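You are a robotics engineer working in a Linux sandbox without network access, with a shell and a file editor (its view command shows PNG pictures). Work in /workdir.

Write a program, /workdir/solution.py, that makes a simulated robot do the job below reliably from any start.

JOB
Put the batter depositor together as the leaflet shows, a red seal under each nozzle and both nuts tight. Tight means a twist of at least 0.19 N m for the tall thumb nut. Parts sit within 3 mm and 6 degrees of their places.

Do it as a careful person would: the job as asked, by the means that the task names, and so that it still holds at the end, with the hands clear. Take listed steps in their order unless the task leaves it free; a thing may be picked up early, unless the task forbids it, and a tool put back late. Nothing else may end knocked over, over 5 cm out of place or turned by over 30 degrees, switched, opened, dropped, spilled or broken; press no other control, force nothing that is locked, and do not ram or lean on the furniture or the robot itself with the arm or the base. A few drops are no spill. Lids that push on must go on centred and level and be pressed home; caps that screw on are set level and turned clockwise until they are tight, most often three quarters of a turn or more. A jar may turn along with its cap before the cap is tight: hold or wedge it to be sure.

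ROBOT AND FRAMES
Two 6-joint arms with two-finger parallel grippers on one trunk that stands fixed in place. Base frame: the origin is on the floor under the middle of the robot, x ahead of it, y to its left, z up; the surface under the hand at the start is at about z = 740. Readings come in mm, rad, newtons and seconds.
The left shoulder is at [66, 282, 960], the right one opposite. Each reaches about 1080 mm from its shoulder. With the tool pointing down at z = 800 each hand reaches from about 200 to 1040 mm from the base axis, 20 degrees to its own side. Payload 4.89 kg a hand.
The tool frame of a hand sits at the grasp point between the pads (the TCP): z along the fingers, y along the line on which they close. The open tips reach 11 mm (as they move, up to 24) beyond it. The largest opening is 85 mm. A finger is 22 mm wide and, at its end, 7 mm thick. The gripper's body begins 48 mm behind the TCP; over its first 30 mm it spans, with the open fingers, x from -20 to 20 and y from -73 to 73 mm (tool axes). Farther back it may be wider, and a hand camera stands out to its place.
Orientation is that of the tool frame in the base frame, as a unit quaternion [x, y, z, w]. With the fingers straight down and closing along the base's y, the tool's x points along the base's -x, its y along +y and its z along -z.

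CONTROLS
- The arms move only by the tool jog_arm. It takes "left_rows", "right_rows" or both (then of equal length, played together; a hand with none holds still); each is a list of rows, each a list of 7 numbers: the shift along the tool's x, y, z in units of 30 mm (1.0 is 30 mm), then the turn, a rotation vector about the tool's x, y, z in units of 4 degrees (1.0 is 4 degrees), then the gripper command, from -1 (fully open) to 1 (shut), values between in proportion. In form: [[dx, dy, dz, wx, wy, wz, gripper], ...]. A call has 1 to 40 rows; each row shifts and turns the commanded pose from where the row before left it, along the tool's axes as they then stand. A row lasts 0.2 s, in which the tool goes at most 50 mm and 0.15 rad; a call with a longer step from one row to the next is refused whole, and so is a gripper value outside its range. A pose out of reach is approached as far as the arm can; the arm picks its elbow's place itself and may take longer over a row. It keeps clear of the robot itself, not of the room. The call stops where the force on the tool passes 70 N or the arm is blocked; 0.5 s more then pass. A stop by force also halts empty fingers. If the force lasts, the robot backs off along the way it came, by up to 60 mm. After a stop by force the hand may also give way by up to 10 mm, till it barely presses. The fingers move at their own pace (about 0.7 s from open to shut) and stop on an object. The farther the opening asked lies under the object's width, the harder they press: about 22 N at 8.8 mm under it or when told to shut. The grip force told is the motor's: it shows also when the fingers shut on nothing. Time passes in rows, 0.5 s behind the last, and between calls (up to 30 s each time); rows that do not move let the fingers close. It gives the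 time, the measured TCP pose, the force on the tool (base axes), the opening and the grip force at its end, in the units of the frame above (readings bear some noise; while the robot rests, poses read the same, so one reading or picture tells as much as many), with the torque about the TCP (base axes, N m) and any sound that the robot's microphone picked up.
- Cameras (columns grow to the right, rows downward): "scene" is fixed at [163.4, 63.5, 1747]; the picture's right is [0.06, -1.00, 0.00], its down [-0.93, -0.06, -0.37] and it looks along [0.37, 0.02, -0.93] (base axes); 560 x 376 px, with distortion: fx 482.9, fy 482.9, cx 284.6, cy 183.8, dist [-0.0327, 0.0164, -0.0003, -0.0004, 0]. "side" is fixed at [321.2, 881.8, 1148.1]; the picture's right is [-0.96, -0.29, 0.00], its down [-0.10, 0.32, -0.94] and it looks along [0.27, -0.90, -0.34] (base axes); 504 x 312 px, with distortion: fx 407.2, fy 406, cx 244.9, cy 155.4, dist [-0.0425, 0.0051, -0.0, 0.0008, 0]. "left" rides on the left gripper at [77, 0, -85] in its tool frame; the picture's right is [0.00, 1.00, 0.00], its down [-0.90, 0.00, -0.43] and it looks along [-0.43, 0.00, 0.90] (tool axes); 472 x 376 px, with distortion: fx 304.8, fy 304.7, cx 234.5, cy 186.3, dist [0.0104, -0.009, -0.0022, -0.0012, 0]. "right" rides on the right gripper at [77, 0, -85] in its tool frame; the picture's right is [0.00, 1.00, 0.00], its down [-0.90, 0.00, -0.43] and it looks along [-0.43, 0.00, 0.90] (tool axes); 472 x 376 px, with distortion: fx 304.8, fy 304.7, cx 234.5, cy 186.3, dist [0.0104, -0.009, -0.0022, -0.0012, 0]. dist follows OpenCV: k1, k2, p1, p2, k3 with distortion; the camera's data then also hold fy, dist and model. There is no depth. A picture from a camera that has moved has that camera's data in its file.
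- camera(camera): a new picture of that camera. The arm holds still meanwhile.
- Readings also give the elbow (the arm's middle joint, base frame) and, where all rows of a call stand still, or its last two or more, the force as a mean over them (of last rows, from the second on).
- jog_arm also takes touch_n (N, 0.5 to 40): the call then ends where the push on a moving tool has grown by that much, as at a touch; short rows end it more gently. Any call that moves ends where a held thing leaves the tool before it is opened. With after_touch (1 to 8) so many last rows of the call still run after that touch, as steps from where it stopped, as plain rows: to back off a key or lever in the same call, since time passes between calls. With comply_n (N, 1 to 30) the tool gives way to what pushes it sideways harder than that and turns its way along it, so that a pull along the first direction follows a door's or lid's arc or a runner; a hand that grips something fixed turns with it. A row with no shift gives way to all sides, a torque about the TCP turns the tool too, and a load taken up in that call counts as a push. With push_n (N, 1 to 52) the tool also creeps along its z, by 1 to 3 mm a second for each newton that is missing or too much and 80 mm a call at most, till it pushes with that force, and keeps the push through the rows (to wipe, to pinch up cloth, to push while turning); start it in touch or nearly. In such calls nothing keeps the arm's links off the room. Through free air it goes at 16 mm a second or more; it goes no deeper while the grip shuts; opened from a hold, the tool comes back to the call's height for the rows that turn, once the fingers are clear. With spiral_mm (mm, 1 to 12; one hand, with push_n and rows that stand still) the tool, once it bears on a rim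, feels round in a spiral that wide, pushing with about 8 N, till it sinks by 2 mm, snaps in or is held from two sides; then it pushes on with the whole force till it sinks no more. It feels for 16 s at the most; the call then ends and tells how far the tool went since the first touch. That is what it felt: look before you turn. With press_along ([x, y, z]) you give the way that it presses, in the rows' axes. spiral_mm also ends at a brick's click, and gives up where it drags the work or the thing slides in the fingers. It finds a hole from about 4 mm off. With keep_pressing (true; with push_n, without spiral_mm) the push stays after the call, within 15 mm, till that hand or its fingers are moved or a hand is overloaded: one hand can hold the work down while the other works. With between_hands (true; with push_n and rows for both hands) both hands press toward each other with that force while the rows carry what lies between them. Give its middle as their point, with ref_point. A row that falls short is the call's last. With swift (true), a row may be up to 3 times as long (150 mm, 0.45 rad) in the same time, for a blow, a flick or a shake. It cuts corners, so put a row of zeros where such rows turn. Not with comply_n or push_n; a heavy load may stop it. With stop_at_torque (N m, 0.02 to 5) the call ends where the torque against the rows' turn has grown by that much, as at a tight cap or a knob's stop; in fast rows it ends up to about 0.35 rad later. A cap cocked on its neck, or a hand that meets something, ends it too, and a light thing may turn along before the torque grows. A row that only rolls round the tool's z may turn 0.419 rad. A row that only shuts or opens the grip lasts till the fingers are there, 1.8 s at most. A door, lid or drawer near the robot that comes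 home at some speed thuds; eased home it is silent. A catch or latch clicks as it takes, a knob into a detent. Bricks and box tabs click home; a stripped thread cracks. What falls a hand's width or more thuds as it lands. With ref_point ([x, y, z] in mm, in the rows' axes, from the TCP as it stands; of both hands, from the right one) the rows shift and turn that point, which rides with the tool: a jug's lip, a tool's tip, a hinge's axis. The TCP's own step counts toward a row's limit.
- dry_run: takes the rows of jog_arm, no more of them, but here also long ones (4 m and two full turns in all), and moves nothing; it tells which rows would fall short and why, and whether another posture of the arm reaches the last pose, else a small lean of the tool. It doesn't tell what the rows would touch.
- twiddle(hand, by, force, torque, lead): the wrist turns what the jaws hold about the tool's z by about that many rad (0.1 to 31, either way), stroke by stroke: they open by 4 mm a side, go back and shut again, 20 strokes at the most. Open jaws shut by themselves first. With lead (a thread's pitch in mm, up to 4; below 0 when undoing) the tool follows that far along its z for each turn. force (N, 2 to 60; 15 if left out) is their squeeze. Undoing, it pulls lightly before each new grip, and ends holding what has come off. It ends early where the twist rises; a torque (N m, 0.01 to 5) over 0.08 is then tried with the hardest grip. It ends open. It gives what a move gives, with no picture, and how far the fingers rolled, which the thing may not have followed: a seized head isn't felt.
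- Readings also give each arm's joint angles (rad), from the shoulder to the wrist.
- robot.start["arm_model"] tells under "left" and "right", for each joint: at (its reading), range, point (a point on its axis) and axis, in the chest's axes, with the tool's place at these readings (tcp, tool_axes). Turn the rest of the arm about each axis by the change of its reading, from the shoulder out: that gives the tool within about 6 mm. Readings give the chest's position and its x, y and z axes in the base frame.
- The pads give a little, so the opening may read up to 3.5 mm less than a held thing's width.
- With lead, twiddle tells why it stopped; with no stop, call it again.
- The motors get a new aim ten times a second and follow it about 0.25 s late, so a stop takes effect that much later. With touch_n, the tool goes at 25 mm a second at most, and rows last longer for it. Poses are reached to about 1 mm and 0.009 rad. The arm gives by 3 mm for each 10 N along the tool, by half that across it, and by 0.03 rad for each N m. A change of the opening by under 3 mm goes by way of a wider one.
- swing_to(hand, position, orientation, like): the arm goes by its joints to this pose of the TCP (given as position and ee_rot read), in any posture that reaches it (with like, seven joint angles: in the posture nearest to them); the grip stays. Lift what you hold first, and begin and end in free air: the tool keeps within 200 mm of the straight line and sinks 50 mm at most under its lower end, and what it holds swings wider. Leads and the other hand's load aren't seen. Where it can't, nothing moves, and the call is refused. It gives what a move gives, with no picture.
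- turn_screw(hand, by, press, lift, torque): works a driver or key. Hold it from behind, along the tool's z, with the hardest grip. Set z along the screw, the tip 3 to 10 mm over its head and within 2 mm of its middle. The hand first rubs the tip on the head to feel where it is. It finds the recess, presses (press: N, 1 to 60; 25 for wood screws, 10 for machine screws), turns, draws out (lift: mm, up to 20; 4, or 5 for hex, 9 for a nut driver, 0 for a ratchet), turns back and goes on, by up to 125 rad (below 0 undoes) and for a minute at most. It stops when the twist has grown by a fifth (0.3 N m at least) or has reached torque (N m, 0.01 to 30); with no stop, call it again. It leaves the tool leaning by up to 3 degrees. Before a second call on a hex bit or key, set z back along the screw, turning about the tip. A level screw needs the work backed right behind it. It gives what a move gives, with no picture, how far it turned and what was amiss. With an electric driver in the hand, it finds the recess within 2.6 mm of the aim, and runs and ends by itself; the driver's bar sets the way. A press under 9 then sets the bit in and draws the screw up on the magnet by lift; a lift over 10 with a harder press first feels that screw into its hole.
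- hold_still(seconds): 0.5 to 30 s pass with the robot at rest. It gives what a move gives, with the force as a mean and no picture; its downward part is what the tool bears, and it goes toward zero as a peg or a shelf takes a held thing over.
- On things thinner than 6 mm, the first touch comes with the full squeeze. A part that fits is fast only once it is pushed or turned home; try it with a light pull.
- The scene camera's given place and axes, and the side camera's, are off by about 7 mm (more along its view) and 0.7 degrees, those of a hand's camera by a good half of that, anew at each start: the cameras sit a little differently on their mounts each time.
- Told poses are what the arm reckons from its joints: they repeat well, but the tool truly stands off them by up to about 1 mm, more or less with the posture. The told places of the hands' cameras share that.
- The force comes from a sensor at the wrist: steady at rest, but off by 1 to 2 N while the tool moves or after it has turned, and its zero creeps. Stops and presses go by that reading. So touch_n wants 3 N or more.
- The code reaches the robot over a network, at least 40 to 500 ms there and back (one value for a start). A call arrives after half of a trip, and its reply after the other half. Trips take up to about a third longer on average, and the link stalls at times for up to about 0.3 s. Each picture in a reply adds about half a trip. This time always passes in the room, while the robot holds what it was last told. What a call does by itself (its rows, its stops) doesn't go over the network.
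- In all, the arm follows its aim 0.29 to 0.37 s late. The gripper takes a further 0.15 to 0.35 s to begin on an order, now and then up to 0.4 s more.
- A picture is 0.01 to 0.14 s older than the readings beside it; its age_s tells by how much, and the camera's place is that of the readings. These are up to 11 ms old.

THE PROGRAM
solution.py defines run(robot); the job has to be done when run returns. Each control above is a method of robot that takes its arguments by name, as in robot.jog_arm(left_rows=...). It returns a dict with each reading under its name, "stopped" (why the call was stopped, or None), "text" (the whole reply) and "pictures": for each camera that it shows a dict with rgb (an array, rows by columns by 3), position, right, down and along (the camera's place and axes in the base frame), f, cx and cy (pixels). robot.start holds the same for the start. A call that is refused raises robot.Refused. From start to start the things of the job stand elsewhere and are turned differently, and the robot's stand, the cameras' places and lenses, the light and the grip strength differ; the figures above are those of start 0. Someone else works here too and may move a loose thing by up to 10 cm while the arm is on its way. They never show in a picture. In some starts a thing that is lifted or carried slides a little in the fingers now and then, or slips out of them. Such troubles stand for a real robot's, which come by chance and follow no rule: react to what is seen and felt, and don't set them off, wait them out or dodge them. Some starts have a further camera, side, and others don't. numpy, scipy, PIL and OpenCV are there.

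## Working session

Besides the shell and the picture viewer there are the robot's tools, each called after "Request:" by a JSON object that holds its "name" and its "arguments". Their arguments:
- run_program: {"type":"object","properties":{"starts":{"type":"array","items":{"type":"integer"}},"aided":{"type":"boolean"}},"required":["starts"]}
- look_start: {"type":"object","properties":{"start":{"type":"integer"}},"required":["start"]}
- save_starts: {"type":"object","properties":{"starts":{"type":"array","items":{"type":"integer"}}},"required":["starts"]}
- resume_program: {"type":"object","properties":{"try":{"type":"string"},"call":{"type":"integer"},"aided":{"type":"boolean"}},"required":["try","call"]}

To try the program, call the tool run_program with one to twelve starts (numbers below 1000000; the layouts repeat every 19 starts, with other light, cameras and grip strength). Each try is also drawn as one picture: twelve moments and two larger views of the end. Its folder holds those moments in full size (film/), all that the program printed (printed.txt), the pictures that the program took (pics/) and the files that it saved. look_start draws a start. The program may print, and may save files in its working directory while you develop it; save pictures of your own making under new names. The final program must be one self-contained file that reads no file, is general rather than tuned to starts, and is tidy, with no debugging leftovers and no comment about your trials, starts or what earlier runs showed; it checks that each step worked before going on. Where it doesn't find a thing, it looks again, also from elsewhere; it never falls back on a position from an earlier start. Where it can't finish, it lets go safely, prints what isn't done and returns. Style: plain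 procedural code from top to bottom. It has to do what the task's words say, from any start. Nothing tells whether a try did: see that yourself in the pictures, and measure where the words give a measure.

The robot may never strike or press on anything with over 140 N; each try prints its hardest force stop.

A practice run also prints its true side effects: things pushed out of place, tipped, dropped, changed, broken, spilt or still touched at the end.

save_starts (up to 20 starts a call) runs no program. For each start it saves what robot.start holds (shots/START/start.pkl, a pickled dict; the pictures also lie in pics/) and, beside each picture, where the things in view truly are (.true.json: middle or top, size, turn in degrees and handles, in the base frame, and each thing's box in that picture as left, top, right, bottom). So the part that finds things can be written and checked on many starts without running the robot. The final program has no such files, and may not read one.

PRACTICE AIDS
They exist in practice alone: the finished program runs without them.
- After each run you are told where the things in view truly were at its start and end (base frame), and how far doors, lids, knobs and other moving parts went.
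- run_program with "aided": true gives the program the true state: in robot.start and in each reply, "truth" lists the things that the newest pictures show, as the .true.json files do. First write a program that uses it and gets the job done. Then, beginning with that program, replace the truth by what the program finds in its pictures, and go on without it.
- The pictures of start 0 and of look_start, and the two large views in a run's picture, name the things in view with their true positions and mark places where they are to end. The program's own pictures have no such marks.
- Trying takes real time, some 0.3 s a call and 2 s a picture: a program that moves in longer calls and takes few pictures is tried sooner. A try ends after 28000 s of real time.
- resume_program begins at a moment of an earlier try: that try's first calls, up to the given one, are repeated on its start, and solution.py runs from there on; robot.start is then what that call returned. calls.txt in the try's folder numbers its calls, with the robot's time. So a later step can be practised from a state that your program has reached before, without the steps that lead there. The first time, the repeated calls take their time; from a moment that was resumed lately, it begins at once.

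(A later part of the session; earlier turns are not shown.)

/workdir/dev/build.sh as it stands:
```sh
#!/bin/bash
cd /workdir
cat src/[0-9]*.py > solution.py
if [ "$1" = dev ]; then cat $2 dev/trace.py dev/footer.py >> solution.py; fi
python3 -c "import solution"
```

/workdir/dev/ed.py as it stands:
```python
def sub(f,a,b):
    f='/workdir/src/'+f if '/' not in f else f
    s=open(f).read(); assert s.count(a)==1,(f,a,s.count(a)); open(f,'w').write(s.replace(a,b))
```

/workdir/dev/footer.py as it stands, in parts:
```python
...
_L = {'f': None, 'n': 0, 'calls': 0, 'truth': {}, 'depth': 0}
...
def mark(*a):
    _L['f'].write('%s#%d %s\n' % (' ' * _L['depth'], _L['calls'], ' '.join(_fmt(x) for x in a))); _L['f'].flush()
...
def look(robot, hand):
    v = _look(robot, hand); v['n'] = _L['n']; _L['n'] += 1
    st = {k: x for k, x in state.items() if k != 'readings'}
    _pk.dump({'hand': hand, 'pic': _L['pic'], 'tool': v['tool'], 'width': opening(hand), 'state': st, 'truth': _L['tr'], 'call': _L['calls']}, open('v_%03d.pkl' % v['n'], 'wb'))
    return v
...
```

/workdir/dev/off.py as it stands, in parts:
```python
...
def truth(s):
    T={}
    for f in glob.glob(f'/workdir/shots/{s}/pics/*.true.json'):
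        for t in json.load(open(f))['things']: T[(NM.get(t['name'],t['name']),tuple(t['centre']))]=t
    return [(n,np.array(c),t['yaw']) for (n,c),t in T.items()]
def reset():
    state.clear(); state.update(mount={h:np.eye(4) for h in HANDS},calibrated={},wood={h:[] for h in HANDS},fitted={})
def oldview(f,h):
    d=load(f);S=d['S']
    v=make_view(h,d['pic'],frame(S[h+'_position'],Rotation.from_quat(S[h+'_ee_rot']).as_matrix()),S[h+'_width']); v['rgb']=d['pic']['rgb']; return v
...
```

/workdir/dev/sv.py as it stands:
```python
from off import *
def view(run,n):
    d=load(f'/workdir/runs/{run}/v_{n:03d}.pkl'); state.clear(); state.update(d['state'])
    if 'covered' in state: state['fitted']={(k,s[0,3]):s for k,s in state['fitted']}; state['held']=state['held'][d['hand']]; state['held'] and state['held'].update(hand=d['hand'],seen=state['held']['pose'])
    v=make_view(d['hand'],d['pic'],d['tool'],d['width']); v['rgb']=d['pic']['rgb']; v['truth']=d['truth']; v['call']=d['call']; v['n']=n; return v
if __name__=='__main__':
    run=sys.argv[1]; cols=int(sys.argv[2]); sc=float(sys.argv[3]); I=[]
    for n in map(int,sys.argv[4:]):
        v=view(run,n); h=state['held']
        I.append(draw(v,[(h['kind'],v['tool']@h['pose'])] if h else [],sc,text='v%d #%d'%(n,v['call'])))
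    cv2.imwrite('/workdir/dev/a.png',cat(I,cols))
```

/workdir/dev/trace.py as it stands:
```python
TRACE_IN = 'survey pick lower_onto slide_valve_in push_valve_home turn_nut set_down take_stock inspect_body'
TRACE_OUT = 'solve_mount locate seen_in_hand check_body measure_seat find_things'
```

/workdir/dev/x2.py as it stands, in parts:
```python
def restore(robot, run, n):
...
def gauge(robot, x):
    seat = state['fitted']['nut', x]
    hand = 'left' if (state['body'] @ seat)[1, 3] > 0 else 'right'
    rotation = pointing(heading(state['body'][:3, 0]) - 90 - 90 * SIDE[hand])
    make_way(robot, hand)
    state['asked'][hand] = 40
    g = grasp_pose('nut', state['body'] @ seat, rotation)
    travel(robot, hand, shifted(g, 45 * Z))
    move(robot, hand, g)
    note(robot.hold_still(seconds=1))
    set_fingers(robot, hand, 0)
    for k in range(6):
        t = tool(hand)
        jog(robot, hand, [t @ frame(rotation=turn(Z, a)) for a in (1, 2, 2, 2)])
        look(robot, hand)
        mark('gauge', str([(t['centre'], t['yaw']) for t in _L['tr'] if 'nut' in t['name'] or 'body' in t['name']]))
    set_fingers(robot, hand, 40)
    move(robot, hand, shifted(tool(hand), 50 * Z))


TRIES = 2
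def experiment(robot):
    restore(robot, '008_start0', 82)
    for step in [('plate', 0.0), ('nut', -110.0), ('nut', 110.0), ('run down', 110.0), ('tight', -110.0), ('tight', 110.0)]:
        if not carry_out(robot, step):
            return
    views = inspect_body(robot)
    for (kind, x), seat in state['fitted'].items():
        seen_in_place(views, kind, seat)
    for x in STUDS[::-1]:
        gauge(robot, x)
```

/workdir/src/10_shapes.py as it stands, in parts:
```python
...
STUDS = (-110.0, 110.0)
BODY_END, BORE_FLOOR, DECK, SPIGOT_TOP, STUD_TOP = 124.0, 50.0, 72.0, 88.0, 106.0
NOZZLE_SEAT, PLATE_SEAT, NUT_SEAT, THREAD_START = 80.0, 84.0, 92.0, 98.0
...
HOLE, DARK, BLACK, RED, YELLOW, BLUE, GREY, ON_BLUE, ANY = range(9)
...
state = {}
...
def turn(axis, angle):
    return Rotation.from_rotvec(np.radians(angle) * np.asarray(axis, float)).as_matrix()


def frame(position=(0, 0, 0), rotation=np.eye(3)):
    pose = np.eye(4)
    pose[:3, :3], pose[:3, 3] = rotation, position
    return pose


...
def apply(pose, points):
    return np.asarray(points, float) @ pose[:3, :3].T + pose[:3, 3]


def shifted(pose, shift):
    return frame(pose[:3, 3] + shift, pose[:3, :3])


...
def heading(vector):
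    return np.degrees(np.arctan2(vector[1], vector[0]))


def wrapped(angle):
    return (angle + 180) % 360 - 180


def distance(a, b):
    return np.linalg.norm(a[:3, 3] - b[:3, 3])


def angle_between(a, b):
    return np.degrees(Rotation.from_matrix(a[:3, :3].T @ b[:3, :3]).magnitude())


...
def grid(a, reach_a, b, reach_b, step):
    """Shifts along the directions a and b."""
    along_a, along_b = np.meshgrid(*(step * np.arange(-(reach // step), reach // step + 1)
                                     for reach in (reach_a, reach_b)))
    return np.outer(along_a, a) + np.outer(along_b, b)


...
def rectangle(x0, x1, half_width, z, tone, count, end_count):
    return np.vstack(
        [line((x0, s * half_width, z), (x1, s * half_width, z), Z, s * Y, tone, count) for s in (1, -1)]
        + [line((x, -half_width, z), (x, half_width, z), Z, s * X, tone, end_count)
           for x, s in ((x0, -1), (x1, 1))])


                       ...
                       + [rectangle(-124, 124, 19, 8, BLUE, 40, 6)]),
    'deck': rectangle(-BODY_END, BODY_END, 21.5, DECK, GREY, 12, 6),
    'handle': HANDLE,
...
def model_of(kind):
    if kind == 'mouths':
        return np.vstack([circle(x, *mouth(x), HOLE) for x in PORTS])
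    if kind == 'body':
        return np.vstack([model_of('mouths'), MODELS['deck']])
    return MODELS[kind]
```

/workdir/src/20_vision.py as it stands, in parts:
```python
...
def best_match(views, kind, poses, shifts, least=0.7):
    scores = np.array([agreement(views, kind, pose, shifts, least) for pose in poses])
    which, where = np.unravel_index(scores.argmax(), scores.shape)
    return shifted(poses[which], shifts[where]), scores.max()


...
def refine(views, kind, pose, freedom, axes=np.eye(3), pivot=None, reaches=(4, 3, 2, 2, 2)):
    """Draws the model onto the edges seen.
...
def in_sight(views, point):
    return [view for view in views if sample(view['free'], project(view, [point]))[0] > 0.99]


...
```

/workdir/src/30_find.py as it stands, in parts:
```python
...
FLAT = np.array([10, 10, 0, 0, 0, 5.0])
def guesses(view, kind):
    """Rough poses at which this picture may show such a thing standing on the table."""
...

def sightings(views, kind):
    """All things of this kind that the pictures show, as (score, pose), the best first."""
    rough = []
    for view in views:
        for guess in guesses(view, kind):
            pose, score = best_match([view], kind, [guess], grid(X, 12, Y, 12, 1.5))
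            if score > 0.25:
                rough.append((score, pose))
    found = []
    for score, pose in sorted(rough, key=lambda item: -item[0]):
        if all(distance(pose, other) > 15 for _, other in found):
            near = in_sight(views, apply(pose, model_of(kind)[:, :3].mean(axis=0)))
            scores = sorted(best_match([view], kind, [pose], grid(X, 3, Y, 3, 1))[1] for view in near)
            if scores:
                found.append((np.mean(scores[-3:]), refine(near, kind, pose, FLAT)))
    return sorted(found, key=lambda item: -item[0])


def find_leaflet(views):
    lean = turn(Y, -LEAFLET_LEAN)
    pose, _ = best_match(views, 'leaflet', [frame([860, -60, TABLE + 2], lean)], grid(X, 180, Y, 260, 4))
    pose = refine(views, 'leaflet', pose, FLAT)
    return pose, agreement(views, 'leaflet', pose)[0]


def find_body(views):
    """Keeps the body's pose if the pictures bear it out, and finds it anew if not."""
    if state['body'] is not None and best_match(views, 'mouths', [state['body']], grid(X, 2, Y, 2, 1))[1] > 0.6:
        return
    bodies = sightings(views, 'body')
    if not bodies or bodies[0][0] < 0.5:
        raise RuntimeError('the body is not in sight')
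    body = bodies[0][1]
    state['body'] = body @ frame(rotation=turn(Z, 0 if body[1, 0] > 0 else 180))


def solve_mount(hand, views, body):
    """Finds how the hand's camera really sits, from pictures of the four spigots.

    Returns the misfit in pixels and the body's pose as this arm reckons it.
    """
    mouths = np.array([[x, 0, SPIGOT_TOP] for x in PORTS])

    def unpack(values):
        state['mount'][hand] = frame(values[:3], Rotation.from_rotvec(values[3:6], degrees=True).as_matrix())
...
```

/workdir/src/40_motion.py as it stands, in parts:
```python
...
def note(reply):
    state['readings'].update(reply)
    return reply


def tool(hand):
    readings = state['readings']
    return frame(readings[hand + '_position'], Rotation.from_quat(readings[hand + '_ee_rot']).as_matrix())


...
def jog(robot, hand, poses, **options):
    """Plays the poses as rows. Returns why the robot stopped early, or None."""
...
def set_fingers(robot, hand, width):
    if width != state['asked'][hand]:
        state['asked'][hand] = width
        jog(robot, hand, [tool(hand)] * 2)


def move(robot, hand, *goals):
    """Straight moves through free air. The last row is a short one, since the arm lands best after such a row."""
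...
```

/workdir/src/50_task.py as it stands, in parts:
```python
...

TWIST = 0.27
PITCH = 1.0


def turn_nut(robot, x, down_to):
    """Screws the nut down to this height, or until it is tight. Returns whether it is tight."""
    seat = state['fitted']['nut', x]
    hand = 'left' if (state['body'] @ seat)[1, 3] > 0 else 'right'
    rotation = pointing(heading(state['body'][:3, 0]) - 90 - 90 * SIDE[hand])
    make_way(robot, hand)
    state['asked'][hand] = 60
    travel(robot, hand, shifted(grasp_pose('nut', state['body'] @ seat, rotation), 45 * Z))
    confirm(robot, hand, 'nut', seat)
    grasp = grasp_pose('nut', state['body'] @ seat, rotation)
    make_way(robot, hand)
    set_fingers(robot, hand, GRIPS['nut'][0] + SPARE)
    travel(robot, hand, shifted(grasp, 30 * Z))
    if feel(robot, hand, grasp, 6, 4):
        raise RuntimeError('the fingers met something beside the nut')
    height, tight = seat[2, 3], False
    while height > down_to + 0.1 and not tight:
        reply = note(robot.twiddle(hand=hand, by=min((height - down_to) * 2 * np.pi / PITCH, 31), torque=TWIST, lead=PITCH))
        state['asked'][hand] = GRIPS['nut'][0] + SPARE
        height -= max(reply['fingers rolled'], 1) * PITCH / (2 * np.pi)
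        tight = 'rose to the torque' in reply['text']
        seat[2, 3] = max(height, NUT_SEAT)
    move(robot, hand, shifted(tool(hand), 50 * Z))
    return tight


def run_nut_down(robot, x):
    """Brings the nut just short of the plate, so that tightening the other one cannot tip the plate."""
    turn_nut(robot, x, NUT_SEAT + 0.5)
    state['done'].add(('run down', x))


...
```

```bash
cd /workdir; awk '/> turn_nut/{s=1} /gauge|hold_still/{g=1} /> survey/{g=0} s&&(g||!/ ~ /)' runs/012_start0/log.txt | sed "s/np.float64//g" | cut -c1-290
```

```text
#33 > turn_nut  110.00 92.50
 #36 measure_seat [v8] nut <110.0 0.0 98.0 y0.0 z(0.0 0.0)> -> [0.68 0.44]
 #39 +  l 7 {'touch_n': 6} <598.1 194.3 874.5 y-87.6 z(-0.2 -0.0)v> F [0.8, -0.6, -0.1] T [0.09, 0.11, 0.0] w 39.7 0.0 t 557.4 
 #40 KEYS {'stopped': None, 'fingers rolled': 16.93, 'strokes': 6, 'pictures': {}}
 #40 + twiddle l 0 {'by': 31, 'torque': 0.27, 'lead': 1.0} <598.2 193.8 871.7 y-157.7 z(-0.3 0.5)v> F [0.9, 0.8, -1.1] T [-0.07, 0.09, -0.01] w 38.4 0.1 t 622.3 fingers rolled: 16.93 | strokes: 6
 #41 + twiddle l 0 {'by': (17.627519189487746), 'torque': 0.27, 'lead': 1.0} <598.0 193.7 870.1 y-157.9 z(0.6 0.5)v> F [1.0, 0.6, -1.2] T [-0.07, 0.11, 0.0] w 38.4 0.0 t 685.8 fingers rolled: 15.708 | strokes: 6
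 #42 + twiddle l 0 {'by': (1.9195191894877612), 'torque': 0.27, 'lead': 1.0} <597.7 193.8 869.9 y-147.7 z(0.9 0.3)v> F [0.4, 0.7, -1.1] T [-0.05, 0.02, 0.0] w 38.4 0.0 t 708.0 fingers rolled: 1.92 | strokes: 2
#43 < turn_nut False
#43 > turn_nut  -110.00 89.00
 #46 measure_seat [v9] nut <-110.0 0.0 98.0 y0.0 z(0.0 0.0)> -> [0.85 0.56]
 #49 +  r 7 {'touch_n': 6} <608.0 -25.1 874.8 y92.8 z(0.0 -0.2)v> F [0.1, 0.3, 0.3] T [-0.04, 0.01, 0.01] w 40.3 0.1 t 728.1 
 #50 + twiddle r 0 {'by': 31, 'torque': 0.27, 'lead': 1.0} <607.0 -26.3 872.1 y-127.5 z(0.6 -0.4)v> F [4.1, 0.5, -14.9] T [-0.4, 0.6, -0.19] w 38.7 0.0 t 795.7 fingers rolled: 19.548 | strokes: 7
 #51 + twiddle r 0 {'by': 31, 'torque': 0.27, 'lead': 1.0} <607.3 -26.6 869.5 y-127.2 z(-0.5 -0.8)v> F [3.6, 0.4, -14.4] T [-0.41, 0.56, -0.19] w 38.7 0.0 t 859.6 fingers rolled: 15.708 | strokes: 6
 #52 + twiddle r 0 {'by': (21.2926677646163), 'torque': 0.27, 'lead': 1.0} <607.0 -26.1 868.6 y17.4 z(-0.5 -0.7)v> F [1.3, 0.1, -5.1] T [-0.14, 0.21, -0.07] w 39.2 0.0 t 896.3 fingers rolled: 4.747 | strokes: 4 | stopped: the twist at the wrist rose to the torque asked for
#53 < turn_nut True
#53 > turn_nut  110.00 89.00
 #56 measure_seat [v10] nut <110.0 0.0 92.5 y0.0 z(0.0 0.0)> -> [0.69 0.39]
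 #59 +  l 7 {'touch_n': 6} <598.8 194.0 869.8 y-87.4 z(0.2 0.2)v> F [-0.2, 0.0, 0.0] T [0.01, -0.05, 0.0] w 40.0 0.1 t 914.5 
 #60 + twiddle l 0 {'by': (21.990667764616312), 'torque': 0.27, 'lead': 1.0} <597.3 193.6 869.3 y23.5 z(0.0 0.0)v> F [-2.1, -2.2, 0.5] T [0.21, -0.16, -0.03] w 38.4 0.0 t 940.9 fingers rolled: 1.065 | strokes: 3 | stopped: the twist at the wrist rose to the torque asked for
#61 < turn_nut True
#61 > inspect_body 
 #65 TRUTH red seal [605.0, 21.0, 816.0] 108.00 tilt 0
 #67 check_body [v11 v12 v13] -> True
#67 < inspect_body [v11 v12 v13]
#67 measure_seat [v11 v12 v13] valve <0.0 0.0 50.0 y0.0 z(0.0 0.0)> -> [0.47 1.43]
#67 measure_seat [v11 v12 v13] pin <137.0 0.0 44.0 y0.0 z(0.0 0.0)> -> [0.34 1.14]
#67 measure_seat [v11 v12 v13] seal <-63.0 0.0 72.0 y0.0 z(0.0 0.0)> -> [0.09 0.55]
#67 measure_seat [v11 v12 v13] seal <-21.0 0.0 72.0 y0.0 z(0.0 0.0)> -> [0.09 0.26]
#67 measure_seat [v11 v12 v13] seal <21.0 0.0 72.0 y0.0 z(0.0 0.0)> -> [0.13 1.37]
#67 measure_seat [v11 v12 v13] seal <63.0 0.0 72.0 y0.0 z(0.0 0.0)> -> [0.08 0.14]
#67 measure_seat [v11 v12 v13] nozzle <63.0 0.0 80.0 y0.0 z(0.0 0.0)> -> [0.49 0.26]
#67 measure_seat [v11 v12 v13] nozzle <21.0 0.0 80.0 y0.0 z(0.0 0.0)> -> [0.53 0.38]
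#67 measure_seat [v11 v12 v13] nozzle <-21.0 0.0 80.0 y0.0 z(0.0 0.0)> -> [0.52 0.24]
#67 measure_seat [v11 v12 v13] nozzle <-63.0 0.0 80.0 y0.0 z(0.0 0.0)> -> [0.55 0.44]
#67 measure_seat [v11 v12 v13] plate <0.0 0.0 84.0 y0.0 z(0.0 0.0)> -> [0.64 1.01]
#67 measure_seat [v11 v12 v13] nut <-110.0 0.0 92.0 y0.0 z(0.0 0.0)> -> [0.94 0.56]
#67 measure_seat [v11 v12 v13] nut <110.0 0.0 92.3 y0.0 z(0.0 0.0)> -> [0.95 0.29]
#70 + hold_still r 0 {'seconds': 1} <379.7 -499.2 1071.6 y0.1 z(-0.2 0.1)v> F [1.8, 0.2, -7.2] T [-0.17, 0.28, -0.09] w 39.2 0.0 t 962.7 
#71 ~  l 2  <597.7 195.9 868.6 y-87.2 z(0.1 0.2)v> F [-2.3, -0.2, 0.5] T [0.02, 0.08, -0.03] w 25.6 21.2 t 964.4 
#72 ~  l 4  <597.8 195.8 868.6 y-89.0 z(-0.0 0.2)v> F [0.3, -0.9, 0.2] T [0.06, 0.0, 0.06] w 25.6 21.7 t 966.2 
#73 gauge [([603.0, 84.0, 793.0], -88.0), ([607.0, -26.0, 846.0], 3.0), ([598.0, 194.0, 846.0], -142.0)]
#74 ~  l 4  <597.9 195.9 868.6 y-91.1 z(0.0 0.2)v> F [-0.3, 0.1, 0.1] T [0.04, -0.06, 0.04] w 25.6 22.1 t 968.4 
#75 gauge [([603.0, 84.0, 793.0], -88.0), ([607.0, -26.0, 846.0], 3.0), ([598.0, 194.0, 846.0], -142.0)]
#76 ~  l 4  <597.9 195.9 868.6 y-93.0 z(0.0 0.2)v> F [-0.5, 0.6, 0.4] T [0.01, -0.05, 0.07] w 25.6 22.0 t 970.5 
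#77 gauge [([603.0, 84.0, 793.0], -88.0), ([607.0, -26.0, 846.0], 3.0), ([598.0, 194.0, 846.0], -142.0)]
#78 ~  l 4  <598.0 195.9 868.6 y-95.1 z(0.0 0.2)v> F [0.0, 0.4, 0.0] T [0.02, -0.08, 0.07] w 25.3 22.0 t 972.7 
#79 gauge [([603.0, 84.0, 793.0], -88.0), ([607.0, -26.0, 846.0], 3.0), ([598.0, 194.0, 846.0], -142.0)]
#80 ~  l 4  <598.1 196.0 868.6 y-97.2 z(0.0 0.2)v> F [-1.0, 0.7, 1.3] T [-0.01, -0.12, 0.12] w 25.3 21.8 t 974.9 
#81 gauge [([603.0, 84.0, 793.0], -88.0), ([607.0, -26.0, 846.0], 3.0), ([598.0, 194.0, 846.0], -143.0)]
#82 ~  l 4  <598.1 196.0 868.6 y-99.1 z(0.0 0.2)v> F [0.2, 0.3, -0.4] T [0.0, -0.01, 0.14] w 25.3 21.5 t 977.1 
#83 gauge [([603.0, 84.0, 793.0], -88.0), ([607.0, -26.0, 846.0], 3.0), ([598.0, 194.0, 846.0], -143.0)]
#84 ~  l 2  <598.1 195.6 868.6 y-99.2 z(-0.1 0.2)v> F [0.0, 0.1, -0.3] T [-0.01, 0.0, -0.01] w 40.3 0.0 t 979.1 
#85 ~  l 5  <598.4 195.4 918.5 y-99.2 z(-0.1 0.2)v> F [0.1, -0.1, -0.9] T [0.02, 0.01, -0.03] w 40.3 0.1 t 981.0 
#86 ~  l 21  <380.2 500.3 1070.2 y-0.1 z(0.1 -0.0)v> F [-1.5, -2.0, 0.6] T [0.21, -0.1, -0.01] w 40.0 0.1 t 986.2 
#87 ~  r 20  <610.5 -26.1 911.3 y92.6 z(0.1 -0.4)v> F [-0.5, 0.1, -1.1] T [-0.02, -0.08, 0.01] w 39.2 0.0 t 991.1 
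#88 ~  r 2  <607.9 -25.7 869.0 y92.6 z(0.1 0.1)v> F [-0.5, 0.5, -0.1] T [-0.08, -0.08, -0.01] w 39.2 0.1 t 992.5 
#89 + hold_still r 0 {'seconds': 1} <608.0 -25.7 869.2 y92.6 z(0.1 0.1)v> F [-0.2, 0.3, -0.4] T [-0.05, -0.03, 0.01] w 39.2 0.0 t 994.3 
#90 ~  r 2  <607.1 -25.6 869.0 y92.6 z(0.1 0.1)v> F [-2.1, 0.3, 0.3] T [-0.1, 0.12, 0.04] w 25.9 21.6 t 996.2 
#91 ~  r 4  <607.2 -25.7 868.8 y90.6 z(-0.2 -0.0)v> F [-4.0, -0.7, -0.5] T [-0.04, 0.0, 0.1] w 25.9 22.5 t 997.9 
#92 gauge [([603.0, 84.0, 793.0], -88.0), ([607.0, -26.0, 846.0], 3.0), ([598.0, 194.0, 846.0], -143.0)]
#93 ~  r 4  <607.2 -25.7 868.6 y88.5 z(0.2 -0.0)v> F [-3.5, -0.3, -0.6] T [0.0, 0.09, 0.07] w 25.9 21.4 t 1000.1 
#94 gauge [([603.0, 84.0, 793.0], -88.0), ([607.0, -26.0, 846.0], 3.0), ([598.0, 194.0, 846.0], -143.0)]
#95 ~  r 4  <607.3 -25.9 868.6 y86.4 z(-0.1 -0.1)v> F [-2.9, -1.0, -1.1] T [-0.01, 0.07, 0.03] w 25.6 21.6 t 1002.3 
#96 gauge [([603.0, 84.0, 793.0], -88.0), ([607.0, -26.0, 846.0], 3.0), ([598.0, 194.0, 846.0], -143.0)]
#97 ~  r 4  <607.3 -25.7 868.5 y84.4 z(0.0 0.2)v> F [-3.7, -1.3, 0.6] T [0.04, 0.2, 0.02] w 25.6 22.2 t 1004.5 
#98 gauge [([603.0, 84.0, 793.0], -88.0), ([607.0, -26.0, 846.0], 3.0), ([598.0, 194.0, 846.0], -143.0)]
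#99 ~  r 4  <607.4 -25.7 868.5 y82.5 z(-0.2 0.1)v> F [-4.6, -0.7, 0.1] T [-0.08, -0.02, 0.01] w 25.6 22.0 t 1006.7 
#100 gauge [([603.0, 84.0, 793.0], -88.0), ([607.0, -26.0, 846.0], 3.0), ([598.0, 194.0, 846.0], -143.0)]
#101 ~  r 4  <607.4 -25.7 868.5 y80.8 z(-0.1 0.2)v> F [-3.8, -1.1, 0.1] T [-0.06, 0.07, 0.07] w 25.3 21.8 t 1008.8 
#102 gauge [([603.0, 84.0, 793.0], -88.0), ([607.0, -26.0, 846.0], 3.0), ([598.0, 194.0, 846.0], -143.0)]
#103 ~  r 2  <608.3 -25.7 868.5 y80.3 z(0.0 0.2)v> F [0.2, 0.7, -1.6] T [-0.13, 0.04, -0.04] w 40.3 0.1 t 1011.4 
#104 ~  r 5  <608.2 -25.5 918.7 y80.3 z(0.0 0.2)v> F [0.5, -0.4, -1.3] T [0.03, 0.08, -0.04] w 40.3 0.1 t 1013.3 
#104 cpu 5.63
```

```bash
cd /workdir/dev; python3 - <<'E'
s=open('x2.py').read()
a=s.index("    note(robot.hold_still(seconds=1))"); b=s.index("    move(robot, hand, shifted(tool(hand), 50 * Z))")
s=s[:a]+'''    for tq in (0.15, 0.2, 0.25, 0.3, 0.36):
        move(robot, hand, g)
        set_fingers(robot, hand, 0)
        t = tool(hand)
        jog(robot, hand, [t @ frame(rotation=turn(Z, a)) for a in range(2, 62, 2)], stop_at_torque=tq)
        set_fingers(robot, hand, 40)
        look(robot, hand)
        mark('gauge', str([(t['centre'][2], t['yaw']) for t in _L['tr'] if 'nut' in t['name'] or 'body' in t['name']]))
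'''+s[b:]
s=s[:s.index('def experiment')]+'''def experiment(robot):
    restore(robot, '012_start0', 13)
    for x in STUDS[::-1]:
        gauge(robot, x)
'''
open('x3.py','w').write(s)
E
./build.sh dev dev/x3.py; sed -n 285,287p ../runs/012_start0/calls.txt
```

```text
285 953.3 s jog_arm
286 953.5 s camera
287 959.6 s jog_arm
```

Request:
{"name": "resume_program", "arguments": {"try": "012_start0", "call": 286, "aided": true}}

```text
start 0: the program ran to its end; ended at 1077 s after 57 calls; force stops 0; side effects: none; picture: runs/013_start0/film.png
truly, at the start (base frame, mm): depositor body middle [602.0, 84.0, 793.0], turned -88.0 degrees; slide valve middle [425.0, -184.0, 754.0], turned -173.0 degrees; stop pin middle [718.0, 134.0, 757.0], turned -59.0 degrees; red seal middle [527.0, 345.0, 744.0], turned 88.0 degrees; steel nozzle middle [729.0, 80.0, 759.0], turned -15.0 degrees; red seal middle [396.0, 181.0, 744.0], turned 67.0 degrees; steel nozzle middle [632.0, -159.0, 759.0], turned -46.0 degrees; red seal middle [616.0, 329.0, 744.0], turned -127.0 degrees; steel nozzle middle [723.0, -182.0, 759.0], turned -170.0 degrees; red seal middle [712.0, 362.0, 744.0], turned 131.0 degrees; steel nozzle middle [749.0, -280.0, 759.0], turned -36.0 degrees; clamp plate middle [501.0, 189.0, 744.0], turned -89.0 degrees; tall thumb nut middle [734.0, -40.0, 754.0], turned 89.0 degrees; tall thumb nut middle [712.0, 20.0, 754.0], turned 71.0 degrees; pin block middle [730.0, 245.0, 751.0], turned -90.0 degrees; leaflet middle [879.0, 0.0, 873.0], turned -90.0 degrees
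truly, at the end (base frame, mm): depositor body middle [603.0, 84.0, 793.0], turned -88.0 degrees; slide valve middle [602.0, 83.0, 804.0], turned -88.0 degrees; stop pin middle [597.0, 221.0, 801.0], turned -87.0 degrees; steel nozzle middle [606.0, 21.0, 839.0], turned 18.0 degrees; red seal middle [600.0, 147.0, 816.0], turned 43.0 degrees; steel nozzle middle [600.0, 146.0, 839.0], turned -13.0 degrees; steel nozzle middle [602.0, 105.0, 839.0], turned -137.0 degrees; steel nozzle middle [604.0, 62.0, 839.0], turned -4.0 degrees; clamp plate middle [603.0, 83.0, 828.0], turned -88.0 degrees; tall thumb nut middle [607.0, -26.0, 846.0], turned 2.0 degrees; tall thumb nut middle [598.0, 194.0, 846.0], turned -160.0 degrees; leaflet middle [879.0, 0.0, 873.0], turned -90.0 degrees; pin block middle [730.0, 245.0, 751.0], turned -90.0 degrees; vanilla ganache disc middle [635.0, 642.0, 748.0], turned -90.0 degrees
```

```bash
cd /workdir; grep -E 'gauge|torque' runs/013_start0/log.txt | sed 's/<[-0-9. ]* y/<y/; s/F \[[^]]*\]//' | cut -c1-200
```

```text
#5 +  l 30 {'stop_at_torque': 0.15} <y-94.9 z(-0.0 -0.5)v>  T [0.02, -0.12, -0.25] w 25.3 21.4 t 966.5 stopped in row 5 (left hand): the torque grew by the amount asked
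#7 gauge [(793.0, -88.0), (846.0, 3.0), (846.0, -141.0)]
#10 +  l 30 {'stop_at_torque': 0.2} <y-97.3 z(0.0 0.0)v>  T [0.03, -0.07, -0.21] w 25.3 21.5 t 974.8 stopped in row 6 (left hand): the torque grew by the amount asked
#12 gauge [(793.0, -88.0), (846.0, 3.0), (846.0, -141.0)]
#15 +  l 30 {'stop_at_torque': 0.25} <y-98.3 z(0.0 0.0)v>  T [-0.05, 0.03, -0.16] w 25.3 21.6 t 983.6 stopped in row 7 (left hand): the torque grew by the amount asked
#17 gauge [(793.0, -88.0), (846.0, 3.0), (846.0, -141.0)]
#20 +  l 30 {'stop_at_torque': 0.3} <y-102.5 z(0.0 0.0)v>  T [0.05, -0.06, -0.16] w 25.3 22.6 t 993.2 stopped in row 9 (left hand): the torque grew by the amount asked
#22 gauge [(793.0, -88.0), (846.0, 3.0), (846.0, -145.0)]
#25 +  l 30 {'stop_at_torque': 0.36} <y-146.9 z(0.1 -0.1)v>  T [-0.03, -0.05, 0.24] w 25.3 21.9 t 1007.2 
#27 gauge [(793.0, -88.0), (846.0, 3.0), (846.0, -160.0)]
#34 +  r 30 {'stop_at_torque': 0.15} <y91.6 z(-0.2 -0.1)v>  T [0.07, -0.08, -0.17] w 25.9 21.6 t 1028.5 stopped in row 3 (right hand): the torque grew by the amount asked
#36 gauge [(793.0, -88.0), (846.0, 3.0), (846.0, -160.0)]
#39 +  r 30 {'stop_at_torque': 0.2} <y77.2 z(0.0 0.2)v>  T [0.14, -0.1, -0.19] w 25.3 21.4 t 1037.3 stopped in row 9 (right hand): the torque grew by the amount asked
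#41 gauge [(793.0, -88.0), (846.0, 3.0), (846.0, -160.0)]
#44 +  r 30 {'stop_at_torque': 0.25} <y76.4 z(-0.2 -0.1)v>  T [-0.06, 0.04, -0.18] w 25.3 21.8 t 1047.0 stopped in row 9 (right hand): the torque grew by the amount asked
#46 gauge [(793.0, -88.0), (846.0, 3.0), (846.0, -160.0)]
#49 +  r 30 {'stop_at_torque': 0.3} <y74.2 z(-0.3 -0.0)v>  T [-0.02, 0.0, -0.13] w 25.3 22.2 t 1057.2 stopped in row 10 (right hand): the torque grew by the amount asked
#51 gauge [(793.0, -88.0), (846.0, 3.0), (846.0, -160.0)]
#54 +  r 30 {'stop_at_torque': 0.36} <y33.0 z(0.0 0.0)v>  T [0.01, 0.08, 0.13] w 25.9 21.7 t 1072.6 
#56 gauge [(793.0, -88.0), (846.0, 2.0), (846.0, -160.0)]
```

```bash
cd /workdir/dev; python3 - <<'E'
s=open('x3.py').read()
a=s.index("    for tq in"); b=s.index("    move(robot, hand, shifted(tool(hand), 50 * Z))")
s=s[:a]+'''    move(robot, hand, g)
    for tq in (0.6, 0.22):
        note(robot.twiddle(hand=hand, by=12, torque=tq, lead=1.0))
        look(robot, hand)
        mark('gauge', str([(t['centre'][2], t['yaw']) for t in _L['tr'] if 'nut' in t['name'] or 'body' in t['name']]))
'''+s[b:]
s=s.replace("STUDS[::-1]","STUDS[1:]")
open('x4.py','w').write(s)
E
./build.sh dev dev/x4.py
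```

```text
(no output)
```

Request:
{"name": "resume_program", "arguments": {"try": "012_start0", "call": 286, "aided": true}}

```text
start 0: the program ran to its end; ended at 1032 s after 8 calls; force stops 0; side effects: none; picture: runs/014_start0/film.png
truly, at the start (base frame, mm): depositor body middle [602.0, 84.0, 793.0], turned -88.0 degrees; slide valve middle [425.0, -184.0, 754.0], turned -173.0 degrees; stop pin middle [718.0, 134.0, 757.0], turned -59.0 degrees; red seal middle [527.0, 345.0, 744.0], turned 88.0 degrees; steel nozzle middle [729.0, 80.0, 759.0], turned -15.0 degrees; red seal middle [396.0, 181.0, 744.0], turned 67.0 degrees; steel nozzle middle [632.0, -159.0, 759.0], turned -46.0 degrees; red seal middle [616.0, 329.0, 744.0], turned -127.0 degrees; steel nozzle middle [723.0, -182.0, 759.0], turned -170.0 degrees; red seal middle [712.0, 362.0, 744.0], turned 131.0 degrees; steel nozzle middle [749.0, -280.0, 759.0], turned -36.0 degrees; clamp plate middle [501.0, 189.0, 744.0], turned -89.0 degrees; tall thumb nut middle [734.0, -40.0, 754.0], turned 89.0 degrees; tall thumb nut middle [712.0, 20.0, 754.0], turned 71.0 degrees; pin block middle [730.0, 245.0, 751.0], turned -90.0 degrees; leaflet middle [879.0, 0.0, 873.0], turned -90.0 degrees
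truly, at the end (base frame, mm): depositor body middle [603.0, 84.0, 793.0], turned -88.0 degrees; slide valve middle [602.0, 83.0, 804.0], turned -88.0 degrees; stop pin middle [597.0, 221.0, 801.0], turned -87.0 degrees; steel nozzle middle [606.0, 21.0, 839.0], turned 18.0 degrees; steel nozzle middle [600.0, 146.0, 839.0], turned -13.0 degrees; steel nozzle middle [602.0, 105.0, 839.0], turned -137.0 degrees; steel nozzle middle [604.0, 62.0, 839.0], turned -4.0 degrees; clamp plate middle [603.0, 83.0, 828.0], turned -88.0 degrees; tall thumb nut middle [607.0, -26.0, 846.0], turned 3.0 degrees; tall thumb nut middle [598.0, 194.0, 846.0], turned -162.0 degrees; pin block middle [730.0, 245.0, 751.0], turned -90.0 degrees; leaflet middle [879.0, 0.0, 873.0], turned -90.0 degrees; grinding cone middle [525.0, -510.0, 751.0], turned -90.0 degrees; flour drawer middle [542.0, -606.0, 760.0], turned -84.0 degrees; grinding ring middle [605.0, -500.0, 755.0], turned -90.0 degrees; mill spindle middle [695.0, -590.0, 816.0], turned -90.0 degrees
```

```bash
cd /workdir; grep -E 'gauge|torque' runs/014_start0/log.txt | sed 's/<[-0-9. ]* y/<y/; s/F \[[^]]*\]//' | cut -c1-400
```

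```text
#4 + twiddle l 0 {'by': 12, 'torque': 0.6, 'lead': 1.0} <y-53.6 z(0.1 -0.1)v>  T [0.09, -0.07, -0.03] w 39.2 0.1 t 1015.2 fingers rolled: 12.008 | strokes: 5
#5 gauge [(793.0, -88.0), (846.0, 3.0), (846.0, -162.0)]
#6 + twiddle l 0 {'by': 12, 'torque': 0.22, 'lead': 1.0} <y-58.8 z(0.1 -0.1)v>  T [0.04, -0.04, -0.02] w 38.4 0.0 t 1028.9 fingers rolled: 0.0 | strokes: 2 | stopped: the twist at the wrist rose to the torque asked for
#7 gauge [(793.0, -88.0), (846.0, 3.0), (846.0, -162.0)]
```

```bash
cd /workdir/dev; cat t5.py; python3 - <<'E'
from ed import sub
f='50_task.py'
s=open('../src/'+f).read()
a=s.index("    height, tight = seat[2, 3], False"); b=s.index("def run_nut_down")
s=s[:a]+'''    height, holds = seat[2, 3], 0
    while height > down_to + 0.1 and holds < 2:
        twist, limit = (TWISTS[0], max(down_to, NUT_SEAT - 1.2)) if height > NUT_SEAT - 1 else (TWISTS[1], down_to)
        reply = note(robot.twiddle(hand=hand, by=min((height - limit) * 2 * np.pi / LEAD, 31), torque=twist, lead=LEAD))
        rolled, resisted = reply['fingers rolled'], 'rose to the torque' in reply['text']
        holds = 0 if not resisted else holds + 1 if rolled < 0.6 else 1
        height -= max(rolled, 0 if resisted else 1) * LEAD / (2 * np.pi)
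        seat[2, 3] = max(height, NUT_SEAT)
    move(robot, hand, shifted(tool(hand), 50 * Z))
    return holds == 2


'''+s[b:]
s=s.replace("TWIST = 0.27\nPITCH = 1.0\n","# The twist to tighten with (N m), and the one that has to do if the fingers slip before that.\nTWISTS = (0.27, 0.21)\nLEAD = 1.0\n")
s=s.replace("or until it is tight. Returns whether it is tight.","or until it has twice withstood the twist. Returns whether it has.")
open('../src/'+f,'w').write(s)
sub('10_shapes.py',"""    'deck': rectangle(-BODY_END, BODY_END, 21.5, DECK, GREY, 12, 6),""","""    'casting': np.vstack([rectangle(-BODY_END, BODY_END, 21.5, DECK, GREY, 8, 8), rectangle(-132, 132, 58, 3, GREY, 8, 16)]),""")
sub('10_shapes.py',"MODELS['deck']","MODELS['casting']")
f='30_find.py'
s=open('../src/'+f).read()
a=s.index("def find_body"); b=s.index("def solve_mount")
s=s[:a]+'''def find_body(views):
    """Keeps the body's pose if the pictures bear it out, and finds it anew if not."""
    options = []
    for (_, sighted), slip in itertools.product(sightings(views, 'body')[:3], (-42, 0, 42)):
        pose = sighted @ frame(slip * X, turn(Z, 0 if sighted[1, 0] > 0 else 180))
        options.append((support(views, 'body', pose), refine(views, 'body', pose, FLAT)))
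    if state['body'] is not None:
        options.append((support(views, 'body', state['body']) + 0.1, state['body']))
    score, pose = max(options, key=lambda option: option[0], default=(0, None))
    if score < 0.45:
        raise RuntimeError('the body is not in sight')
    state['body'] = pose


'''+s[b:]
a=s.index("def sightings"); b=s.index("def find_leaflet")
s=s[:a]+'''def support(views, kind, pose):
    """How well the three best pictures show the thing near this pose."""
    near = in_sight(views, apply(pose, model_of(kind)[:, :3].mean(axis=0)))
    return np.mean(sorted(best_match([view], kind, [pose], grid(X, 3, Y, 3, 1))[1] for view in near)[-3:] or 0)


def sightings(views, kind):
    """All things of this kind that the pictures show, as (score, pose), the best first."""
    rough = [best_match([view], kind, [guess], grid(X, 12, Y, 12, 1.5)) for view in views for guess in guesses(view, kind)]
    found = []
    for pose, score in sorted(rough, key=lambda item: -item[1]):
        if score > 0.25 and all(distance(pose, other) > 15 for _, other in found):
            found.append((support(views, kind, pose), refine(in_sight(views, pose[:3, 3]), kind, pose, FLAT)))
    return sorted(found, key=lambda item: -item[0])


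'''+s[b:]
open('../src/'+f,'w').write(s)
E
cat > t9.py <<'E'
from sv import *
import os
for rg in (range(9,21),range(22,34),range(35,47)):
    V=[view('011_start0',n) for n in rg]; b=state['body']; print('old %.2f'%support(V,'body',b),['%.2f'%support(V,'body',b@frame(d*X)) for d in (-42,42)],end=' '); state['body']=None; find_body(V); print(state['body'][:3,3]-b[:3,3],angle_between(b,state['body']))
V=[view('012_start0',n) for n in (11,12,13)]; b=state['body']; print('old %.2f'%support(V,'body',b),end=' '); state['body']=None; find_body(V); print(state['body'][:3,3]-b[:3,3],angle_between(b,state['body']))
for s in (1,2,3,5,8,10,11,12,15,16,17,18):
    reset(); state['body']=None
    V=[oldview(f,'left' if 'left' in f else 'right') for f in sorted(glob.glob(f'/workdir/runs/007_start{s}/sv_*'))]
    find_body(V); b=state['body']; t=[x for x in truth(s) if x[0]=='body'][0]
    print(s,['%.2f'%support(V,'body',b@frame(d*X)) for d in (0,-42,42)],(b[:2,3]-t[1][:2]).round(1),round(wrapped(2*(heading(b[:3,0])-t[2]))/2,1))
E
python3 t9.py
```

```text
from off import *
IM=[]
for s in map(int,sys.argv[1:]):
    reset(); d=f'../runs/007_start{s}/'; T=truth(s)
    sv=lambda:[oldview(d+f'sv_{h}_{k}.pkl',h) for k in range(6) for h in HANDS]
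    V=sv(); t0=time.time()
    f=sightings([V[3]],'body')+sightings([V[8]],'body'); f.sort(key=lambda x:-x[0]); body=f[0][1]; print('==',s,'body',[round(x[0],2) for x in f],end=' ')
    for h in HANDS:
        e,b=solve_mount(h,[oldview(d+f'cal_{h}_{k:02d}.pkl',h) for k in range(7)],body); state['calibrated'][h]=b
        print('|',round(e,2),state['mount'][h][:3,3],b[:3,3],round(heading(b[:3,0]),2),end=' ')
    print()
    V=sv(); out=''
    for kind in COUNTS:
        f=sightings(V,kind); out+=' '+kind+':'
        for sc,p in f[:COUNTS[kind]+2]:
            dd=min([np.hypot(*(c-p[:3,3])[:2]) for n,c,y in T if n==kind]+[999])
            out+=' %.2f'%sc+('' if dd<1.6 else '(e%.0f)'%dd if dd<10 else '[X %.0f,%.0f]'%tuple(p[:2,3]))
    p,sc=find_leaflet([V[4],V[5],V[6],V[7]])
    print(out,'leaf',p[:2,3],round(sc,2),'t%.0f'%(time.time()-t0))
old 0.68 ['0.50', '0.47'] [ 0.03 -0.11 -0.25] 0.18163895937174807
old 0.73 ['0.53', '0.52'] [ 0.19  0.03 -0.25] 0.1349551274055762
old 0.70 ['0.48', '0.44'] [ 0.31 -0.16 -0.25] 0.08839003808129078
old 0.66 [ 0.14  0.04 -0.25] 0.01985920001094829Traceback (most recent call last):
  File "/workdir/dev/t9.py", line 8, in <module>
    V=[oldview(f,'left' if 'left' in f else 'right') for f in sorted(glob.glob(f'/workdir/runs/007_start{s}/sv_*'))]
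       ~~~~~~~^^^^^^^^^^^^^^^^^^^^^^^^^^^^^^^^^^^^^^
  File "/workdir/dev/off.py", line 15, in oldview
    d=load(f);S=d['S']
  File "/workdir/dev/geo.py", line 3, in load
    def load(f): return pickle.load(open(f,'rb'))
                        ~~~~~~~~~~~^^^^^^^^^^^^^^
_pickle.UnpicklingError: A load persistent id instruction was encountered, but no persistent_load function was specified.
```

```bash
cd /workdir && ls && ls dev src runs && wc -l src/* && cat dev/build.sh
```

```text
dev
pics
runs
shots
solution.py
src
src_v1
start0
dev:
a.png
b.png
base.py
build.sh
cal0.pkl
ed.py
footer.py
geo.py
m0.png
m1.png
m2.png
m3.png
mont.py
o1
o2
off.py
sv.py
t1.py
t2.py
t3.py
t4.py
t5.py
t6.py
t7.py
t8.py
t9.py
tile.py
trace.py
x1.py
x2.py
x3.py
x4.py

runs:
002_start1
003_start0
004_start0
005_start0
006_start0
007_start1
007_start10
007_start11
007_start12
007_start15
007_start16
007_start17
007_start18
007_start2
007_start3
007_start5
007_start8
008_start0
009_start0
010_start0
011_start0
012_start0
013_start0
014_start0

src:
10_shapes.py
20_vision.py
30_find.py
40_motion.py
50_task.py
  216 src/10_shapes.py
  182 src/20_vision.py
  147 src/30_find.py
  285 src/40_motion.py
  395 src/50_task.py
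 1225 total
#!/bin/bash
cd /workdir
cat src/[0-9]*.py > solution.py
if [ "$1" = dev ]; then cat $2 dev/trace.py dev/footer.py >> solution.py; fi
python3 -c "import solution"
```

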